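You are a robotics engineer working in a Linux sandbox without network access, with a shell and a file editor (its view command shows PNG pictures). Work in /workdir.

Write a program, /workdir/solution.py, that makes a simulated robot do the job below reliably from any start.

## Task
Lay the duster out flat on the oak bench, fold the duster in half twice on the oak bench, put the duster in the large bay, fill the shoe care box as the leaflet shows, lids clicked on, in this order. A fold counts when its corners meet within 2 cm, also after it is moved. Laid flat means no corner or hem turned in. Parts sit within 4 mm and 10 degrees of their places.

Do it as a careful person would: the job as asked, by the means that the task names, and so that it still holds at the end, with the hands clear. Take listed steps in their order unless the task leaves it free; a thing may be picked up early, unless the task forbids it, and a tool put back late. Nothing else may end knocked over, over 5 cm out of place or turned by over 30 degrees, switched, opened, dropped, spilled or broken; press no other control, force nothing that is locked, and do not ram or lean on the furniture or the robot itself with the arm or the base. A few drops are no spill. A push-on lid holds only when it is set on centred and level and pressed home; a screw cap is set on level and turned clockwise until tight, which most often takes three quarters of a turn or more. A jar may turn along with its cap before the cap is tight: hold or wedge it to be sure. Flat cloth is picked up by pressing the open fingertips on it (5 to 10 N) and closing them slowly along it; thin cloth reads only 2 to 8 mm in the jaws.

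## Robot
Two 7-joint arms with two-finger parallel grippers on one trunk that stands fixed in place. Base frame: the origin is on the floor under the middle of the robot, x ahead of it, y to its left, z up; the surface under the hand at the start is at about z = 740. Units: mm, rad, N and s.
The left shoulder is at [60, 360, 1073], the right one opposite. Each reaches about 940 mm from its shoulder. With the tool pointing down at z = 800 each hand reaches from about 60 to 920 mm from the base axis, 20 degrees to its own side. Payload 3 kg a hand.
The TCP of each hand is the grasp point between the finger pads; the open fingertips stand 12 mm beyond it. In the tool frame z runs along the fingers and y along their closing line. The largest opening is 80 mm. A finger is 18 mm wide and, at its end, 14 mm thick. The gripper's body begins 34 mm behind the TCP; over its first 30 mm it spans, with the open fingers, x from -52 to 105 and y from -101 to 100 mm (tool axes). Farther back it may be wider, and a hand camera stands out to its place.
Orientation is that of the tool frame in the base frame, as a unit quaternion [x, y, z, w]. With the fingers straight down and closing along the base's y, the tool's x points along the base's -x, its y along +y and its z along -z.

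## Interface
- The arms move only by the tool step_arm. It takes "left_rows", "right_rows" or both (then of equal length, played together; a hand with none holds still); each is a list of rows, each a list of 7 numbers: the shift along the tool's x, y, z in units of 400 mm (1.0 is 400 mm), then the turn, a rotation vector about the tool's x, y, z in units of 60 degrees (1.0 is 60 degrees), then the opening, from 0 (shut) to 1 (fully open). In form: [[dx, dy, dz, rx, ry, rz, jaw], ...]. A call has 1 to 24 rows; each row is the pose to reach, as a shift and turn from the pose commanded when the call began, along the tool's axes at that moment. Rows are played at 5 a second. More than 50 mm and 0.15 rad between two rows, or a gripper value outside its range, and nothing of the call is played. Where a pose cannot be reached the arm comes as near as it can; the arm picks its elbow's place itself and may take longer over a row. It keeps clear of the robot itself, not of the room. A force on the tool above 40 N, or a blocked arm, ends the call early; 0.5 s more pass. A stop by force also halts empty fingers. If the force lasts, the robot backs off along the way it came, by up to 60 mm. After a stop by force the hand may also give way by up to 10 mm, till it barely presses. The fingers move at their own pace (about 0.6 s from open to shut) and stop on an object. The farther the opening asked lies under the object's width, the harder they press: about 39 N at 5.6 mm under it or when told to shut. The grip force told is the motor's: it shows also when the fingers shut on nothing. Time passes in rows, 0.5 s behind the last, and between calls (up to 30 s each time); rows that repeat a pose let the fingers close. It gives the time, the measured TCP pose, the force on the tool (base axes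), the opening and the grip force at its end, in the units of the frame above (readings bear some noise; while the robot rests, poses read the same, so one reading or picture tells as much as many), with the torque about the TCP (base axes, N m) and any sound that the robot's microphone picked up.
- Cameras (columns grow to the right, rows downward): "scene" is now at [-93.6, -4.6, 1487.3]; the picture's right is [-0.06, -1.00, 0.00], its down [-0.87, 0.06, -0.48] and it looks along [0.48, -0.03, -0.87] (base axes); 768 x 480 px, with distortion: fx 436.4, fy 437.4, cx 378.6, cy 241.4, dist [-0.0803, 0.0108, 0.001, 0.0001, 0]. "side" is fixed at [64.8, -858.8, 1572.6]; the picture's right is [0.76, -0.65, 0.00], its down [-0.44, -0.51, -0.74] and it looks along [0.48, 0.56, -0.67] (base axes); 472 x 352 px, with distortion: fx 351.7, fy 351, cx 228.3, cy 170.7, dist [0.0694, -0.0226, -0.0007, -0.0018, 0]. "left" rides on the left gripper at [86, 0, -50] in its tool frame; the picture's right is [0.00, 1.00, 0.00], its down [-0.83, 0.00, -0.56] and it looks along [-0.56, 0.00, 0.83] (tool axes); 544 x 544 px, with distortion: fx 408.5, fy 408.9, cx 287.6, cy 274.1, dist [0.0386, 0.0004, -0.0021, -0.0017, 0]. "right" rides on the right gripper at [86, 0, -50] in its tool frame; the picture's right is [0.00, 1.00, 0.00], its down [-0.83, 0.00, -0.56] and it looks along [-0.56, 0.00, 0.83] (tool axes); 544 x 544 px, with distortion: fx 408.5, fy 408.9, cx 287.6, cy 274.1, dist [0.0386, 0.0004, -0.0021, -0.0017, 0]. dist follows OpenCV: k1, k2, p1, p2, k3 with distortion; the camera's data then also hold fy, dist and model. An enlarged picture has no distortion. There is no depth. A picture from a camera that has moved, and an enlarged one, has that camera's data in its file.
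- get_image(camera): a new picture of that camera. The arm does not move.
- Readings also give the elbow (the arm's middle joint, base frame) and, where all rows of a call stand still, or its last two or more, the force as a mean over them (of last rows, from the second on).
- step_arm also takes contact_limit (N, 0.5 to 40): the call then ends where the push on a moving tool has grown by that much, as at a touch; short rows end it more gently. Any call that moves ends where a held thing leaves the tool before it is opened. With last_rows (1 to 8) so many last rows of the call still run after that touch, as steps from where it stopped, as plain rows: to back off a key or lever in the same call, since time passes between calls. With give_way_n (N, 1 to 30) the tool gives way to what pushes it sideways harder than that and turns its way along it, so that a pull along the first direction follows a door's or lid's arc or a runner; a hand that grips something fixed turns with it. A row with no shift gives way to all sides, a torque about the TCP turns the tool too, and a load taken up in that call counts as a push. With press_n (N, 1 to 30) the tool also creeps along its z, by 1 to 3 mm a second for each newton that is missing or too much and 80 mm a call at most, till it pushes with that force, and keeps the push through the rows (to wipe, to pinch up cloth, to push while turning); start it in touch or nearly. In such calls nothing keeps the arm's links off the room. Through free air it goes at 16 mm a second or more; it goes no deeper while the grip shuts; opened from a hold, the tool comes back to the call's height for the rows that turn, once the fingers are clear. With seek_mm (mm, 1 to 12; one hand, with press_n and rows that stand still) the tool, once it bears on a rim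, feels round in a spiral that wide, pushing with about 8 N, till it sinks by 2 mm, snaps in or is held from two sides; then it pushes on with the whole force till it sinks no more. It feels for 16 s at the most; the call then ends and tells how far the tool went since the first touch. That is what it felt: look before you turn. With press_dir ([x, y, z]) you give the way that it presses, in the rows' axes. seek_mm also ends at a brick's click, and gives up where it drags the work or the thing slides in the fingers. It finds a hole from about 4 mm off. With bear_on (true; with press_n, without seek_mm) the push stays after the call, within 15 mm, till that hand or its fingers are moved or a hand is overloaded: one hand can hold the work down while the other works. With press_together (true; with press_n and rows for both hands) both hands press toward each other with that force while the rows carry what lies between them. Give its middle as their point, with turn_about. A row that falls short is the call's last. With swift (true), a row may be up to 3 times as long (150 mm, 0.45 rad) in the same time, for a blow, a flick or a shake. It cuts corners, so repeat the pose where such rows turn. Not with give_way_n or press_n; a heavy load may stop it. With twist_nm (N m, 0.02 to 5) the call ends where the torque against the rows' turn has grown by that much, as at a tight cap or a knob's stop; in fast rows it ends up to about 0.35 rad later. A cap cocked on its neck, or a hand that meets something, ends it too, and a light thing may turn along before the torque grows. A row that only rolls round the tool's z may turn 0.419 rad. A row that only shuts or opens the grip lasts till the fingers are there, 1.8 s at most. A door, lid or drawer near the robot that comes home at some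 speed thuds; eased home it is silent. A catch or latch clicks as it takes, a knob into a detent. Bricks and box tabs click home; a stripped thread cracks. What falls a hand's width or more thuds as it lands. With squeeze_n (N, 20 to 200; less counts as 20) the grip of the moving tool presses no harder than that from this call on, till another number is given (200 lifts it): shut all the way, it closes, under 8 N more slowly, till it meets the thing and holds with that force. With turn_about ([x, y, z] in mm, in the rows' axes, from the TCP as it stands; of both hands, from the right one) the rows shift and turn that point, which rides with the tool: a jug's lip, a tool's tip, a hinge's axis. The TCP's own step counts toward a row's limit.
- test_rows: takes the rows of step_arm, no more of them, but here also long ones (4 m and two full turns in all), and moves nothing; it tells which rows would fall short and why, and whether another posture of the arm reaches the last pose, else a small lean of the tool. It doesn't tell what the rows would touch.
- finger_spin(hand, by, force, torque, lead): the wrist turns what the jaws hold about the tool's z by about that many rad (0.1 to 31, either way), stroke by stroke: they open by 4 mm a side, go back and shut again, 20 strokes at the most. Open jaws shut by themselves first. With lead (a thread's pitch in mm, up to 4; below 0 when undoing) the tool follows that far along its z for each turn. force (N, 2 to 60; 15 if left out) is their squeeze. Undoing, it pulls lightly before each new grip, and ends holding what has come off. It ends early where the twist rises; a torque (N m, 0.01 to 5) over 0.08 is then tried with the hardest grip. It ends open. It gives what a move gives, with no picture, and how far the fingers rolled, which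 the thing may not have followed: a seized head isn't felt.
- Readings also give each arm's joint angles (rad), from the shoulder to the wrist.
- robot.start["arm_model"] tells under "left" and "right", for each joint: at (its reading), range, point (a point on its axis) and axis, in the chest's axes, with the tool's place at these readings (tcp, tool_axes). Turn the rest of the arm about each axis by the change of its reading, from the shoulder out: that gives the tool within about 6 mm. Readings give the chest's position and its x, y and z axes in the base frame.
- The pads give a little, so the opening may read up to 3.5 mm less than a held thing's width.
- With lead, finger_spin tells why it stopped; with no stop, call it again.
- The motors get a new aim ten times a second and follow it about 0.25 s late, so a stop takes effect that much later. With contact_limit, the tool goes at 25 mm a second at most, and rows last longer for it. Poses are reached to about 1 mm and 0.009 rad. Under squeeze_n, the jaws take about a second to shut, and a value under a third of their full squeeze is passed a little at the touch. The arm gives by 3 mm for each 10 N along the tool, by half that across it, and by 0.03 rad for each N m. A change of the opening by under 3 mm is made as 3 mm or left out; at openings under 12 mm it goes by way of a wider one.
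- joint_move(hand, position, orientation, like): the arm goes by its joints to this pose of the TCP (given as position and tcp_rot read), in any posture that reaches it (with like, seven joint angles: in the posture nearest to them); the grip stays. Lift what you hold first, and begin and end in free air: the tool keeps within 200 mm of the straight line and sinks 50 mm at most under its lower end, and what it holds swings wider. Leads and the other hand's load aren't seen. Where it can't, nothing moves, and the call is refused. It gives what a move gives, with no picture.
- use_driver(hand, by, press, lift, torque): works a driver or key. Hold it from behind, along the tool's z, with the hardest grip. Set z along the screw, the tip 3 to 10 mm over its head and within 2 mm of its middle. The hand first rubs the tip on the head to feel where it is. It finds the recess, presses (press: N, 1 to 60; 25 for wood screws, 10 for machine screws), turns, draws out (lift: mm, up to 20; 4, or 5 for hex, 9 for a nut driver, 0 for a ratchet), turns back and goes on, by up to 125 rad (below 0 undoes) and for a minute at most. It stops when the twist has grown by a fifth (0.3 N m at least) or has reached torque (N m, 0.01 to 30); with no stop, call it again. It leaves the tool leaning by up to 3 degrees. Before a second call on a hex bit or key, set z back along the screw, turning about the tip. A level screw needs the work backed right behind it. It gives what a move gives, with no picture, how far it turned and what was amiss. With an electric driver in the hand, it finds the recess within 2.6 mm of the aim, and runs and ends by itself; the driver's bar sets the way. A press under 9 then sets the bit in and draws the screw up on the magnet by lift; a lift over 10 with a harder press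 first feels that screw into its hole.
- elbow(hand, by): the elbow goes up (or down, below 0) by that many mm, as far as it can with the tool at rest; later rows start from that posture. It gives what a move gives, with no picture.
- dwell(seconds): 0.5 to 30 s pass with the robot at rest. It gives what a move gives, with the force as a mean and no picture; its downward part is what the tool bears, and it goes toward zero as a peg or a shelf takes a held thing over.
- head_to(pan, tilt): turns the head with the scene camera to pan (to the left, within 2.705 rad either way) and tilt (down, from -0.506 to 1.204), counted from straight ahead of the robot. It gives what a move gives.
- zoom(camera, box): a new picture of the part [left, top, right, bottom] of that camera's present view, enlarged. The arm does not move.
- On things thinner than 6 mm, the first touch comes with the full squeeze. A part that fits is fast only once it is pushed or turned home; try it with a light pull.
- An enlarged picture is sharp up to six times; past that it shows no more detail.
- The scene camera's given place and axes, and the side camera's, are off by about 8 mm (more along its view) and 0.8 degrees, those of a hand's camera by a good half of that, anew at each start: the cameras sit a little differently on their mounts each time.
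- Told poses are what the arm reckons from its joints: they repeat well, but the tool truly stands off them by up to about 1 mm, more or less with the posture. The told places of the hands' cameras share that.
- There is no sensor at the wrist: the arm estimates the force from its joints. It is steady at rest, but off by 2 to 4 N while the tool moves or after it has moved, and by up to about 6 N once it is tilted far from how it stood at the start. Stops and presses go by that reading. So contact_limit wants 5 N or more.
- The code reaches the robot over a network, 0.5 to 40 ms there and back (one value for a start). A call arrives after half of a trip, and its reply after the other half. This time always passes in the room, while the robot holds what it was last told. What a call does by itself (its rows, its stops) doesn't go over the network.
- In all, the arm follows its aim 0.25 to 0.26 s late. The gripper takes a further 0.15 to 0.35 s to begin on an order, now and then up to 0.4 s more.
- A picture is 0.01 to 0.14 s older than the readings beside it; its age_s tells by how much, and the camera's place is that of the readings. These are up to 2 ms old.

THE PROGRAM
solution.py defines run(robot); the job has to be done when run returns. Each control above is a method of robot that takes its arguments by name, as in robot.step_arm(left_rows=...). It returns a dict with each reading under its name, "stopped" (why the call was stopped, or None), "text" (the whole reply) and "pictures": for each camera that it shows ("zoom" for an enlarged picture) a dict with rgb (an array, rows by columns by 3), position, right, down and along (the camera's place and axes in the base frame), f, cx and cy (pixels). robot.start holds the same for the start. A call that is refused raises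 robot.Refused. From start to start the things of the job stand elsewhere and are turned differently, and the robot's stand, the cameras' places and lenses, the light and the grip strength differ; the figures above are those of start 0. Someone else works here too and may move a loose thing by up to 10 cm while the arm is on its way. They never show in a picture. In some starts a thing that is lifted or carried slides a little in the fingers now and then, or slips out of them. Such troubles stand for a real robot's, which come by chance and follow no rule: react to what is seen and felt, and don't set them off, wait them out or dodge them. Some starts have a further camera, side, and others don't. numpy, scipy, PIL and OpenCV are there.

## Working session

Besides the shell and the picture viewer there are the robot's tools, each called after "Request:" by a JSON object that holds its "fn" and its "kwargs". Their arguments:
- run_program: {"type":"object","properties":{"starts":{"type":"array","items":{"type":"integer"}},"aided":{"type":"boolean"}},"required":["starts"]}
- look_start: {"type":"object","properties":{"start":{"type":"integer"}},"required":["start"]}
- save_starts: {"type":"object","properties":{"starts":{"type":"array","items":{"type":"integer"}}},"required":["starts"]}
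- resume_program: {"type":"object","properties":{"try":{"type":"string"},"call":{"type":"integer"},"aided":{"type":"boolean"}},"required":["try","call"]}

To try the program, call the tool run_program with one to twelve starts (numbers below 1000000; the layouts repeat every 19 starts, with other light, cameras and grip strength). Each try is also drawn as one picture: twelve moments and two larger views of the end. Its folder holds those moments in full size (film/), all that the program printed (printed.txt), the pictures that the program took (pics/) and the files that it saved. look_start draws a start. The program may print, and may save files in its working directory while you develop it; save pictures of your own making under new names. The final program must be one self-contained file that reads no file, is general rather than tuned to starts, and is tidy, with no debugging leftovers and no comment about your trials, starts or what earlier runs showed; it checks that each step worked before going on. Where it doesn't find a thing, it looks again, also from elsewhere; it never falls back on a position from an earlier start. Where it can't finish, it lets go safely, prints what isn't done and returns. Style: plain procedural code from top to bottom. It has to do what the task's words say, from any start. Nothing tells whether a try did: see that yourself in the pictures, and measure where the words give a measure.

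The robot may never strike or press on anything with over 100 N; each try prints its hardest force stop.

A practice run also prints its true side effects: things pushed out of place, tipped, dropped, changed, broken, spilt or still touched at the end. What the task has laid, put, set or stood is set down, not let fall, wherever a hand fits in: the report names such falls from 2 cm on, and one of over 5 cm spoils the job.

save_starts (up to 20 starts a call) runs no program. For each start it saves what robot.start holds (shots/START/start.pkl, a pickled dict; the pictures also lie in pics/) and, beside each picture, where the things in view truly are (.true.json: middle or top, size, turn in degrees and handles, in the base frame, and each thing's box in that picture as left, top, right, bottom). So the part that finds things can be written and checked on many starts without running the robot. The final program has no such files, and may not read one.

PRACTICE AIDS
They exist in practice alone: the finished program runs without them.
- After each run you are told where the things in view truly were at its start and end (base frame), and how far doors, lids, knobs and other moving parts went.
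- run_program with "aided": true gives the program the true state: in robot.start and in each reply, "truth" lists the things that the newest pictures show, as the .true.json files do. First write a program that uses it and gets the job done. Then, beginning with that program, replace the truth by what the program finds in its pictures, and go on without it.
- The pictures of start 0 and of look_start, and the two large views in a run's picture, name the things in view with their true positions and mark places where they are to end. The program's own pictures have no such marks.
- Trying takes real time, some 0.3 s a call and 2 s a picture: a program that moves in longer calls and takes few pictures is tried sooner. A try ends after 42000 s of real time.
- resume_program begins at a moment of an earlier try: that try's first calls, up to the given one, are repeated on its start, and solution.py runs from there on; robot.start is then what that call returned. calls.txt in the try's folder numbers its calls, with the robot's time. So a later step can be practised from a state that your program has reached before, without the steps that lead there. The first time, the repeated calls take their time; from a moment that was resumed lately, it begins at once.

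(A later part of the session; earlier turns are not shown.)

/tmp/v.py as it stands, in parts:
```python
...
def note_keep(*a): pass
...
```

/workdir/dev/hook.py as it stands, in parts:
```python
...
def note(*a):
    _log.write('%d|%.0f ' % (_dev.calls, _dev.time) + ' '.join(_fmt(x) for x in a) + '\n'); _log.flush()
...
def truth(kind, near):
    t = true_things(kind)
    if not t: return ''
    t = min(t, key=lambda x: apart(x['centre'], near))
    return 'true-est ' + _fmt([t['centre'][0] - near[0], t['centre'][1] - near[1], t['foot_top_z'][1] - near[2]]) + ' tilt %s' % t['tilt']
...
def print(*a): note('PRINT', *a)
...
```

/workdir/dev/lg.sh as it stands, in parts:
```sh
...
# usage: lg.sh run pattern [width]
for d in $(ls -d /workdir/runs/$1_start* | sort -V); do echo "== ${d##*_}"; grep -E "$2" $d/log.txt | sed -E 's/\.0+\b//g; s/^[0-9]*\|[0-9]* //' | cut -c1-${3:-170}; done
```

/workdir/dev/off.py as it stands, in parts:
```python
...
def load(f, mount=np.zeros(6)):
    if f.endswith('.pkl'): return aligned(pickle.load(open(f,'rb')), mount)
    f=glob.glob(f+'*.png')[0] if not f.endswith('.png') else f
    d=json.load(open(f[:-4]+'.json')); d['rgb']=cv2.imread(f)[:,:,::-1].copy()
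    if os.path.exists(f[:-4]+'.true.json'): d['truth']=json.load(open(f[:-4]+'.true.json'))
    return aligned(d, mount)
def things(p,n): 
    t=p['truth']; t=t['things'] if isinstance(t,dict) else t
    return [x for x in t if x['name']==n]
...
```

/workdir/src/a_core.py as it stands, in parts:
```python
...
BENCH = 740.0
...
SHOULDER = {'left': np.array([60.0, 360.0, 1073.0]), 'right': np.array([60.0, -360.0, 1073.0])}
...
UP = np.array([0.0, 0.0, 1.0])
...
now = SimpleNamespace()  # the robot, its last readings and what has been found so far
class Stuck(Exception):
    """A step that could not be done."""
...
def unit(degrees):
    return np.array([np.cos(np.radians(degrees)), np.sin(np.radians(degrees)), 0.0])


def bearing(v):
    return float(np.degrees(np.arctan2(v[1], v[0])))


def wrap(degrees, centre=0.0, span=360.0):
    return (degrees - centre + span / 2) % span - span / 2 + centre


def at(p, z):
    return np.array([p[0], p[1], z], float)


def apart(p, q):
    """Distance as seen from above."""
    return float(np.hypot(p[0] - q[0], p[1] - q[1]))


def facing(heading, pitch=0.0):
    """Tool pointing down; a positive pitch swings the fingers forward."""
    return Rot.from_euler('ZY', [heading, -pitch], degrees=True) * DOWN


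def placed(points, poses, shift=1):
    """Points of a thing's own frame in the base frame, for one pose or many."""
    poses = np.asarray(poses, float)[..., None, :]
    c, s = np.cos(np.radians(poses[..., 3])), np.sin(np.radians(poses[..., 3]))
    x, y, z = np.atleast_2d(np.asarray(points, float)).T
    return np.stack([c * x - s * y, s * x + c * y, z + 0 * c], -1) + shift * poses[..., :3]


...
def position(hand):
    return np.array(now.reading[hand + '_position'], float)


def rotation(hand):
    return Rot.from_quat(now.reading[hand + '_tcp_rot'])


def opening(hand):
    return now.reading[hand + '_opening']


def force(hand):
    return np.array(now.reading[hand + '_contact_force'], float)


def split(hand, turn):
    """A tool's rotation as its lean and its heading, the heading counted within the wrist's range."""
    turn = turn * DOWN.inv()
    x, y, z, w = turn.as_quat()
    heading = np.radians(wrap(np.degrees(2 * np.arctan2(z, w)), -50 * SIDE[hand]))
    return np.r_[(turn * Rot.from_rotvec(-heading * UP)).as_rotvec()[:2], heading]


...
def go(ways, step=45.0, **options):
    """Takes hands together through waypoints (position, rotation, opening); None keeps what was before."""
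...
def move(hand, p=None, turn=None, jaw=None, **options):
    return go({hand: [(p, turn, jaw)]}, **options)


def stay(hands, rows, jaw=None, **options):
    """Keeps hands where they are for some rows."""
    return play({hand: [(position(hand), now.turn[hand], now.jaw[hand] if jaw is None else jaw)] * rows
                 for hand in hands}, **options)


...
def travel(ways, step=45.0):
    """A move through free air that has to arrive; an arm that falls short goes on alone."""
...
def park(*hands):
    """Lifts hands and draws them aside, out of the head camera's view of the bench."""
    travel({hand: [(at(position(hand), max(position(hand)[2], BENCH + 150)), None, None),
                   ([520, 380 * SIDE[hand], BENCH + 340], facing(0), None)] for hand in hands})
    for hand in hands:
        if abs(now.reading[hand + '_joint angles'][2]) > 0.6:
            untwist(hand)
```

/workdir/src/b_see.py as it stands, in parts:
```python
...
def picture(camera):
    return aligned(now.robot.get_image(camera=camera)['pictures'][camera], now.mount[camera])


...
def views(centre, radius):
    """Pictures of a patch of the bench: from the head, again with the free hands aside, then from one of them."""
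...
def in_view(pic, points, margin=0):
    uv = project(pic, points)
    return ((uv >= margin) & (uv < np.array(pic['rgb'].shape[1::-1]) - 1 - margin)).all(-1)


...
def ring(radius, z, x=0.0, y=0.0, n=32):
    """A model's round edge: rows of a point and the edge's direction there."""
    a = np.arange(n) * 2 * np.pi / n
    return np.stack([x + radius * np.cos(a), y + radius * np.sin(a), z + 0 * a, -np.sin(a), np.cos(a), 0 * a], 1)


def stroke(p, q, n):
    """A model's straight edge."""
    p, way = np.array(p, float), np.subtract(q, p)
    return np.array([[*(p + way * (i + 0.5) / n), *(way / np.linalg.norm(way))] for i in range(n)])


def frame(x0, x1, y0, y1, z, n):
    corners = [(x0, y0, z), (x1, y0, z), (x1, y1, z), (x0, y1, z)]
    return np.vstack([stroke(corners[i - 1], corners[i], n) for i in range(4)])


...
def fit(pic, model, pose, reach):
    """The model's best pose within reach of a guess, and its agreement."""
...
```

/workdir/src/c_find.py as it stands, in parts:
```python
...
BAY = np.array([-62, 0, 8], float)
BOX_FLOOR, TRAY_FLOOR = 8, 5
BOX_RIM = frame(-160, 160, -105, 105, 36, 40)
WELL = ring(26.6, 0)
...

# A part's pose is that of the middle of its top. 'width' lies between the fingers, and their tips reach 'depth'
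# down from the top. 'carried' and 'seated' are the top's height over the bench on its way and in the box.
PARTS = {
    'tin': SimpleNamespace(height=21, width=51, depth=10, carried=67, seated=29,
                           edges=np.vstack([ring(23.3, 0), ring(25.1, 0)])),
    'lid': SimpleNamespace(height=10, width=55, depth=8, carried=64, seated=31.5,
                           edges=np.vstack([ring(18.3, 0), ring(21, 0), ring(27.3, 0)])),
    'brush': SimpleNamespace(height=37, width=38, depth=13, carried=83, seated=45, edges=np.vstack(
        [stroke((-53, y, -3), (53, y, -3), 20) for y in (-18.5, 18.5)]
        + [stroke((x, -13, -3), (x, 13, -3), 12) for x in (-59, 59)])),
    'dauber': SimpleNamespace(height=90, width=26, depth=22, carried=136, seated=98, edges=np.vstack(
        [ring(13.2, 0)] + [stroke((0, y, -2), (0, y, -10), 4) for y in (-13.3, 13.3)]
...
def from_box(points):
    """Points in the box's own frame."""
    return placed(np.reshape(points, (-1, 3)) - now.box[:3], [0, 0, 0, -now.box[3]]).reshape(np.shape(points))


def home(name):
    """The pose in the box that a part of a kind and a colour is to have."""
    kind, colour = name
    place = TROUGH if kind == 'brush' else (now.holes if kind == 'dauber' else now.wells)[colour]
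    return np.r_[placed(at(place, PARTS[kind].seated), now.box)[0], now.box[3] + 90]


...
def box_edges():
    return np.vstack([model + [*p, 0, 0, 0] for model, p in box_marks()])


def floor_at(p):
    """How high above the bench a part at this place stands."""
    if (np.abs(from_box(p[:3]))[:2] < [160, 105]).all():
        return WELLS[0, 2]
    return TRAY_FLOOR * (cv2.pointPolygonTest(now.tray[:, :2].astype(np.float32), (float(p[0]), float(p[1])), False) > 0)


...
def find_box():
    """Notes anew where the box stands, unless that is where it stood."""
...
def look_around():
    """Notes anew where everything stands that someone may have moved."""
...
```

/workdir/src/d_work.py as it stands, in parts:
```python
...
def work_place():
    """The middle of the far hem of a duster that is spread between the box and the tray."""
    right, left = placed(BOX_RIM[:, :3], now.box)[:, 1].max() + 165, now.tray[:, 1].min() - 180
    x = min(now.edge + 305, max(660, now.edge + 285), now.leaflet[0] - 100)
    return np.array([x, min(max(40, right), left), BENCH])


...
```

```bash
cd /workdir && cp src/e_parts.py dev/e_parts_020.py.txt && cat > src/e_parts.py <<'EOF'


# ---------------------------------------------------------------- handling the parts

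def obstacles(but):
    """Points on the leaflet's face, on the rims of the tray and the box, and on the tops of all parts but one."""
    points = [now.tray, placed(BOX_RIM[:, :3], now.box)]
    points += [stroke((z / 2, -212, z), (z / 2, 212, z), 60)[:, :3] + now.leaflet for z in range(10, 200, 15)]
    for name, pose in [*now.parts.items(), *((name, home(name)) for name in now.stowed)]:
        if name != but:
            rim = frame(-60, 60, -19, 19, 0, 20) if name[0] == 'brush' else ring(PARTS[name[0]].width / 2 + 0.5, 0)
            points.append(placed(rim[:, :3], pose))
    return np.vstack(points)


def clearance(p, turn, jaw, points):
    """How far the fingers and the gripper's body stay from points on the tops of things."""
    x, y, z = turn.inv().apply(points - p).T
    blocks = ((-9, 9, jaw / 2, jaw / 2 + 14, 12), (-11, 11, jaw / 2, jaw / 2 + 22, -10), (-52, 105, 0, 101, -34))
    return min(np.max([x0 - x, x - x1, y0 - abs(y), abs(y) - y1, z - z1], axis=0).min() for x0, x1, y0, y1, z1 in blocks)


def grip_point(kind, pose, shift):
    return pose[:3] + shift * unit(pose[3]) + (12 - PARTS[kind].depth) * UP


def free_grip(hand, name, pose):
    """A heading, a pitch and a shift along the part with which a hand has room to hold a part at this pose."""
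    kind, points = name[0], obstacles(name)
    pitch = float(np.degrees(np.arcsin(np.clip((apart(pose, SHOULDER[hand]) - 765) / 200, 0, 0.55))))
    best = bearing(pose[:3] - SHOULDER[hand]) if pitch > 0 else 25.0 * (hand == 'right')
    if kind == 'brush':
        best, options = 50, [(wrap(pose[3] + turn), 0, shift) for turn in (0, 180) for shift in (0, -10, 10, -20, 20)]
    else:
        pitch = 35.0 if kind == 'dauber' and hand == 'right' else pitch
        options = [(best + turn, pitch, 0) for turn in range(-75, 76, 5) if abs(turn) <= 35 or pitch < 5]

    def merit(option):
        room = clearance(grip_point(kind, pose, option[2]), facing(*option[:2]), PARTS[kind].jaw, points)
        return min(room, 9) + 0.1 * min(room, 25) - 0.01 * abs(option[0] - best) - 0.1 * abs(option[2])

    note('grip', hand, name, max(options, key=merit), merit(max(options, key=merit)))
    return max(options, key=merit)


def part_seen(pic, kind, pose, reach, least, rise=0):
    """A part's pose in a hand camera's picture, or None if it is not near the guess."""
    pose = np.r_[pose[:3], bearing(pose[:3] - pic['at']) if kind == 'dauber' else pose[3]]
    found, score = fit(pic, PARTS[kind].edges, pose, (reach, reach, rise, 6 * (kind == 'brush')))
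    note('seen', kind, reach, rise, 'score', score, 'moved', found - pose, truth(kind, found))
    if score < least + 0.05 or np.abs(found - pose)[:3].max() > 6: note_keep('q', dict(pic, guess=pose, kind=kind))
    return found if score > least else None


def place_seen(pic, pose):
    """Where a hand camera's picture shows a place in the box, or None if the box is not where it was."""
    edges = box_edges()
    edges = edges[in_view(pic, placed(edges[:, :3], now.box), 10)] - [*from_box(pose[:3])[:2], 0, 0, 0, 0]
    if len(edges) < 20:
        return None
    found, score = fit(pic, edges, [*pose[:2], BENCH, now.box[3]], (5, 5, 0, 2))
    note('place', len(edges), 'score', score, 'moved', found - [*pose[:2], BENCH, now.box[3]], truth_box(pose, found))
    if score < 0.3: note_keep('b', dict(pic, box=now.box))
    return np.r_[found[:2], pose[2], pose[3] + found[3] - now.box[3]] if score > 0.22 else None


def holds(hand, kind):
    return now.jaw[hand] == 0 and abs(opening(hand) - PARTS[kind].width) < 3.5


def let_go(hand, jaw):
    stay([hand], 3, jaw)
    go({hand: [(position(hand) + 25 * UP, None, None), (position(hand) + 85 * UP, None, None)]}, step=30)


def pick(hand, name):
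    """Grips a part and gives the middle of its top in the tool's frame; None if the part was not there."""
    kind, pose = name[0], now.parts[name]
    part = PARTS[kind]
    heading, pitch, shift = free_grip(hand, name, pose)
    p = grip_point(kind, pose, shift)
    travel({hand: [(at(position(hand), max(position(hand)[2], BENCH + 170)), None, None),
                   (at(p, BENCH + 200), facing(heading, pitch), part.jaw)]})
    travel({hand: [(p + 85 * UP, None, None)]})
    pose = part_seen(picture(hand), kind, pose, 10, 0.4)
    if pose is None:
        return None
    p = grip_point(kind, pose, shift)
    turn = facing(wrap(pose[3], heading, 180) if kind == 'brush' else heading, pitch)
    if (move(hand, p + (part.depth + 6) * UP, turn, step=25) and part_seen(picture(hand), kind, pose, 4, 0.28) is not None
            and move(hand, p, contact_limit=8)):
        stay([hand], 3, 0, squeeze_n=60)
        note('gripped', opening(hand), position(hand) - p)
        if holds(hand, kind):
            return rotation(hand).inv().apply(pose[:3] - position(hand))
    let_go(hand, part.jaw)
    return None


def bring(hand, name, offset, places, turn):
    """Carries a part low over the bench by way of these places; tells whether it is still held."""
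    part = PARTS[name[0]]
    way = [(at(p, BENCH + part.carried) - turn.apply(offset), turn, None) for p in places]
    go({hand: [(at(position(hand), way[0][0][2]), None, None)] + way}, step=35)
    top = position(hand) + rotation(hand).apply(offset)
    now.parts[name] = np.r_[at(top, BENCH + floor_at(top) + part.height), np.degrees(split(hand, rotation(hand))[2])]
    if not holds(hand, name[0]):
        note('LOST', name, top, opening(hand))
        return False
    if np.linalg.norm(position(hand) - way[-1][0]) > 10:
        travel({hand: [way[-1]]})
    return True


def set_down(hand, name, offset):
    """Stands a held part on the bench where both hands reach it; tells whether that worked."""
    part = PARTS[name[0]]
    top = at(work_place() - [100, 0, 0], BENCH + part.height)
    if not holds(hand, name[0]) or not bring(hand, name, offset, [top], now.turn[hand]):
        stay([hand], 1, part.jaw)
        return False
    p = top - rotation(hand).apply(offset)
    move(hand, p + 14 * UP)
    move(hand, p - 1.5 * UP, step=2.5, contact_limit=6)
    note('set down', position(hand) - p, force(hand), opening(hand))
    now.parts[name][:3] = top
    let_go(hand, part.width + 16)
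    park(hand)
    return True


def in_hand(pic, kind, offset):
    """Where a picture shows the top of the part in the right hand, in the tool's frame; else None."""
    turn = rotation('right')
    guess = np.r_[position('right') + turn.apply(offset), np.degrees(split('right', turn)[2])]
    pose = part_seen(pic, kind, guess, 7, 0.22, 9)
    return None if pose is None else turn.inv().apply(pose[:3] - position('right'))


def pushed_home(kind, p):
    """Lowers the right hand with a part to p, feeling for the recess or pressing a lid on; tells whether it sits."""
    move('right', p - 1.5 * UP, step=3, contact_limit=7)
    gap = position('right')[2] - p[2]
    note('lowered', position('right') - p, force('right'))
    if kind == 'lid':
        if 'snap' not in now.reading['text'] and gap < 8:
            stay(['right'], 6, press_n=30)
        if 'snap' not in now.reading['text'] and gap < 8:
            move('right', position('right') - 4 * UP, step=1)
        note('pressed', position('right') - p, force('right'))
        return 'snap' in now.reading['text']
    if gap > 3:
        stay(['right'], 3, press_n=9, seek_mm=4, press_dir=rotation('right').inv().apply(-UP).tolist())
        note('sought', position('right') - p, force('right'))
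        if position('right')[2] - p[2] > 1:
            move('right', at(position('right'), p[2] - 1.5), step=3, contact_limit=7)
            note('lowered', position('right') - p, force('right'))
    return position('right')[2] - p[2] < 3


def seat(name, offset):
    """Puts the part that the right hand has gripped in its place in the box; tells whether it sits there."""
    kind, goal = name[0], home(name)
    part, before = PARTS[kind], goal[:3] - 60 * unit(now.box[3])
    heading, pitch = {'brush': (goal[3], 0), 'dauber': free_grip('right', name, goal)[:2]}.get(kind, (now.box[3] + 36, 0))
    gripped = in_hand(picture('right'), kind, offset)
    if gripped is None:
        return False

    # The hand stops a little beyond the place, so that its camera sees both the part and the place.
    if not bring('right', name, offset, [before, goal[:3] + 35 * (pitch == 0) * unit(heading)], facing(heading, pitch)):
        return False
    pic = picture('right')
    goal, held = place_seen(pic, goal), in_hand(pic, kind, offset)
    if goal is not None and held is not None:
        slid = held - gripped
        note('offset', offset, gripped, 'slid', slid)
        offset = np.array([offset[0], gripped[1], offset[2]]) + slid * (np.linalg.norm(slid) > 3)
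        turn = facing(goal[3] if kind == 'brush' else heading, pitch)
        p = goal[:3] - turn.apply(offset)
        move('right', at(p, position('right')[2]), turn)
        if pushed_home(kind, p):
            let_go('right', part.width + (5 if kind in ('tin', 'lid') else 10))
            now.parts[name] = goal
            return part_seen(picture('right'), kind, goal, 4, 0.28) is not None
    if holds('right', kind):
        bring('right', name, offset, [before], now.turn['right'])
    return False


def fill(name):
    """Gets a part into the box: the left hand brings it over from the tray, the right one takes it on."""
    for _ in range(8):
        hand = 'left' if now.parts[name][1] > work_place()[1] + 120 else 'right'
        if hand == 'right':
            find_box()
        offset = pick(hand, name)
        if offset is not None and hand == 'right' and seat(name, offset):
            del now.parts[name]
            now.stowed.append(name)
            park(hand)
            return
        if offset is None or not set_down(hand, name, offset) or hand == 'right':
            look_around()
    raise Stuck('the %s %s does not go into its place' % name[::-1])


def out_of_place():
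    """The parts that do not show in their places in the box."""
    find_box()
    missing = list(now.stowed)
    for pic in views(now.box, 200):
        note_keep('e', pic); note('final', [(name, round(fit(pic, PARTS[name[0]].edges, home(name), (3, 3, 0, 2))[1], 2)) for name in missing])
        missing = [name for name in missing if ('lid', name[1]) not in now.stowed or name[0] != 'tin']
        missing = [name for name in missing if part_seen(pic, name[0], home(name), 3, 0.25) is None]
        if not missing:
            break
    return missing
EOF
python3 - <<'EOF'
import re
p='/workdir/src/c_find.py'; s=open(p).read()
s=s.replace("BOX_FLOOR, TRAY_FLOOR = 8, 5\n","TRAY_FLOOR = 5\n")
s=s.replace("""# A part's pose is that of the middle of its top. 'width' lies between the fingers, and their tips reach 'depth'
# down from the top. 'carried' and 'seated' are the top's height over the bench on its way and in the box.""",
"""# A part's pose is that of the middle of its top. The fingers open to 'jaw', reach 'depth' down from the top and
# shut on 'width'. 'carried' and 'seated' are the top's height over the bench on its way and in the box.""")
s=s.replace("width=51, depth","width=51, jaw=63, depth").replace("width=55, depth","width=55, jaw=67, depth").replace("width=38, depth","width=38, jaw=52, depth").replace("width=26, depth","width=26, jaw=42, depth")
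open(p,'w').write(s)
EOF
python3 - <<'EOF'
import json,glob
f=glob.glob('/workdir/shots/2/pics/*scene*.true.json')[0]
t=json.load(open(f)); t=t['things'] if isinstance(t,dict) else t
for x in t:
    if 'box' in x['name'] or 'tray' in x['name'] or 'duster' in x['name']: print(json.dumps(x)[:700])
EOF
```

```text
{"name": "duster", "centre": [539.0, 62.0, 758.0], "corners": [[446.0, 114.0, 751.0], [492.0, -30.0, 752.0], [604.0, -27.0, 757.0], [538.0, 156.0, 742.0]], "top_z": 789.0, "own_corners": [[604.0, -27.0, 757.0], [549.0, 26.0, 741.0], [464.0, 79.0, 741.0], [502.0, -36.0, 746.0]], "lies_open": 0.27, "box": [339, 238, 408, 286]}
{"name": "shoe care box", "centre": [679.0, -268.0, 758.0], "size": [210.0, 320.0, 36.0], "yaw": -98.0, "tilt": 0, "foot_top_z": [740.0, 776.0], "box": [446, 183, 526, 276]}
```

```bash
cd /workdir && for r in 047 049 050; do for d in runs/${r}_start*; do echo "${d##*/} $(grep -E 'SPREAD|spine|pinched \[\[right' $d/log.txt | tail -5 | sed -E 's/^[0-9]*\|[0-9]* //; s/\.0+\b//g' | grep -vE '^corner' | sed -E 's/pinched \[\[right,\[[^]]*,([0-9.]*)\],([0-9.]*)\]\]/P z\1 o\2/; s/ z7[0-9]* .*//; s/^spine.*/./' | tr '\n' ' ')"; done; done | grep SPREAD | cut -c1-230
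```

```text
047_start114 sheet [[138,148,144,148],stray,5.8,yaw,-0.59,[447,8,748]] SPREAD 16[[1,-12,4],[-6,-15,-3],[4,-12,-3]] c3 [517,-52,744] sheet [[150,150,144,163],stray,4.8,yaw,86,[511,-183,748]] SPREAD 15[[1,-12,4],[-6,-13,-3],[4,-12,-
047_start117 sheet [[143,147,145,150],stray,6.2,yaw,-1.8,[564,-15,748]] SPREAD 20[[3,-3,1],[-9,-2,-5],[9,6,-5]] c3 [633,-88,746] sheet [[149,157,145,162],stray,7,yaw,75.5,[626,-139,748]] SPREAD 19[[3,-2,2],[-9,-1,-4],[9,6,-4]] c3 
047_start119 P z753.7 o2.5 pinched [[right,[607.8,-66.1,754.7],4],[left,[603.3,35.4,755.1],3.7]] sheet [[145,147,140,143],stray,4.5,yaw,-2.6,[511,30,748]] SPREAD 59[[0,51,5],[-38,24,-3],[9,-7,-3]] c3 [577,-37,744] . P z760.2 o3.4 
047_start120 sheet [[151,146,141,149],stray,5,yaw,-2.4,[458,30,748]] SPREAD 25[[2,0,9],[-12,-2,-2],[9,11,-2]] c3 [527,-45,743] sheet [[149,153,145,165],stray,8.4,yaw,68.7,[571,-106,748]] SPREAD 25[[2,0,9],[-12,-2,-2],[8,12,-2]] c3
047_start121 sheet [[144,148,145,155],stray,5.1,yaw,21.2,[488,-83,748]] SPREAD 16[[1,1,3],[-12,-7,-2],[2,-2,-2]] c3 [582,-120,743] sheet [[145,149,143,163],stray,7.4,yaw,57.5,[555,-122,748]] SPREAD 16[[1,1,3],[-13,-6,-2],[1,-2,-2]
049_start133 sheet [[152,147,153,149],stray,8.5,yaw,1.2,[465,8,748]] SPREAD 27[[-7,-7,10],[-26,-7,0],[-16,-4,1]] c3 [549,-57,741] sheet [[160,151,148,164],stray,11.2,yaw,85.9,[511,-180,748]] SPREAD 26[[-7,-6,10],[-26,-6,0],[-16,-3
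049_start134 sheet [[152,147,141,151],stray,11.3,yaw,3.5,[569,-113,748]] SPREAD 24[[-5,-13,20],[-14,-15,-1],[-3,-19,-1]] c3 [644,-164,742] sheet [[157,148,148,160],stray,9.3,yaw,98.3,[515,-281,748]] SPREAD 25[[-5,-13,20],[-13,-15,
049_start135 sheet [[149,150,145,146],stray,5.4,yaw,1.8,[576,41,748]] SPREAD 43[[-14,-29,14],[-28,-33,0],[-12,-25,0]] c3 [662,4,741] sheet [[156,140,141,168],stray,12.9,yaw,86.4,[640,-40,748]] SPREAD 42[[-14,-26,14],[-29,-31,0],[-
049_start136 sheet [[147,148,161,148],stray,6.9,yaw,0.33,[558,20,748]] SPREAD 25[[7,-21,11],[-7,-22,-2],[4,-20,-2]] c3 [622,-27,743] sheet [[148,153,152,162],stray,4,yaw,72.3,[614,-141,748]] SPREAD 26[[10,-21,11],[-7,-20,-2],[3,-1
049_start138 sheet [[145,147,140,149],stray,7.8,yaw,1.9,[519,46,748]] SPREAD 19[[-3,-7,16],[-13,-11,0],[-3,-5,0]] c3 [598,-14,741] sheet [[147,155,145,161],stray,7.2,yaw,83.4,[566,-81,748]] SPREAD 20[[-3,-6,16],[-14,-11,0],[-2,-5,
049_start139 sheet [[150,149,149,150],stray,7.1,yaw,3.5,[463,57,748]] SPREAD 37[[-11,-20,10],[-28,-25,0],[-15,-20,0]] c3 [548,13,741] sheet [[152,149,147,158],stray,10.7,yaw,67.9,[568,-113,748]] SPREAD 37[[-11,-21,10],[-28,-24,0],
049_start142 sheet [[134,153,157,149],stray,8.9,yaw,-0.84,[512,45,748]] SPREAD 22[[-7,-15,14],[-17,-9,0],[-5,-5,0]] c3 [585,-16,741] sheet [[139,160,159,163],stray,15,yaw,68.9,[627,-60,748]] SPREAD 22[[-4,-12,14],[-20,-9,0],[-9,-5
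049_start144 sheet [[149,151,145,161],stray,5.2,yaw,51,[543,-152,748]] SPREAD 35[[4,-5,7],[-29,5,0],[-7,-7,2]] c3 [641,-139,741] sheet [[147,152,145,161],stray,6.9,yaw,66.5,[567,-150,748]] SPREAD 35[[4,-5,7],[-29,6,0],[-7,-6,1]] c
049_start145 sheet [[141,148,147,151],stray,10.1,yaw,-1.3,[460,-125,748]] SPREAD 32[[-5,9,21],[-11,-11,-3],[5,-6,-3]] c3 [531,-188,744] sheet [[147,159,146,161],stray,11.5,yaw,65.2,[551,-245,748]] SPREAD 33[[-6,9,22],[-10,-11,-3],
049_start148 sheet [[150,148,139,157],stray,6.3,yaw,57.5,[670,-50,748]] SPREAD 41[[9,-40,1],[-1,-39,-3],[15,-19,-3]] c3 [734,-17,744] sheet [[151,148,140,158],stray,5,yaw,68.9,[683,-45,748]] SPREAD 42[[10,-41,1],[-1,-40,-3],[17,-1
050_start152 SPREAD 22/18[[3,4,10],[-14,8,-3],[-9,11,-3]] SPREAD 22/17[[3,4,10],[-14,9,-4],[-9,11,-4]] . P SPREAD 14/8[[-2,4,8],[-4,5,-6],[-2,8,-3]] 
050_start154 pinched [[right,[656.4,7.3,755.1],4.5],[left,[638.6,91.5,756.5],4.2]] SPREAD 31/31[[7,6,14],[-6,-4,3],[9,23,1]] SPREAD 31/31[[6,6,14],[-7,-4,3],[9,23,1]] . P z762.8 o5.3 
050_start156 SPREAD 19/19[[-1,-1,9],[-19,1,2],[-7,14,0]] SPREAD 19/18[[-1,-1,9],[-18,2,2],[-6,14,0]] . P SPREAD 13/10[[1,1,9],[-2,0,-1],[3,8,-2]] 
050_start158 pinched [[right,[559.3,14.8,755.3],10.3],[left,[536.3,99.2,756.9],6.2]] SPREAD 21/19[[6,1,7],[-13,-1,-2],[-1,6,-5]] SPREAD 21/19[[6,0,8],[-13,-1,-1],[-1,6,-3]] . P z760.3 o0 
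050_start163 SPREAD 34/34[[-1,-5,1],[-33,-7,-1],[-25,-3,1]] SPREAD 34/34[[-2,-6,1],[-33,-7,-1],[-25,-4,1]] . P z760.9 o3 SPREAD 30/30[[-2,-5,1],[-30,-1,-2],[-29,-2,0]] 
```

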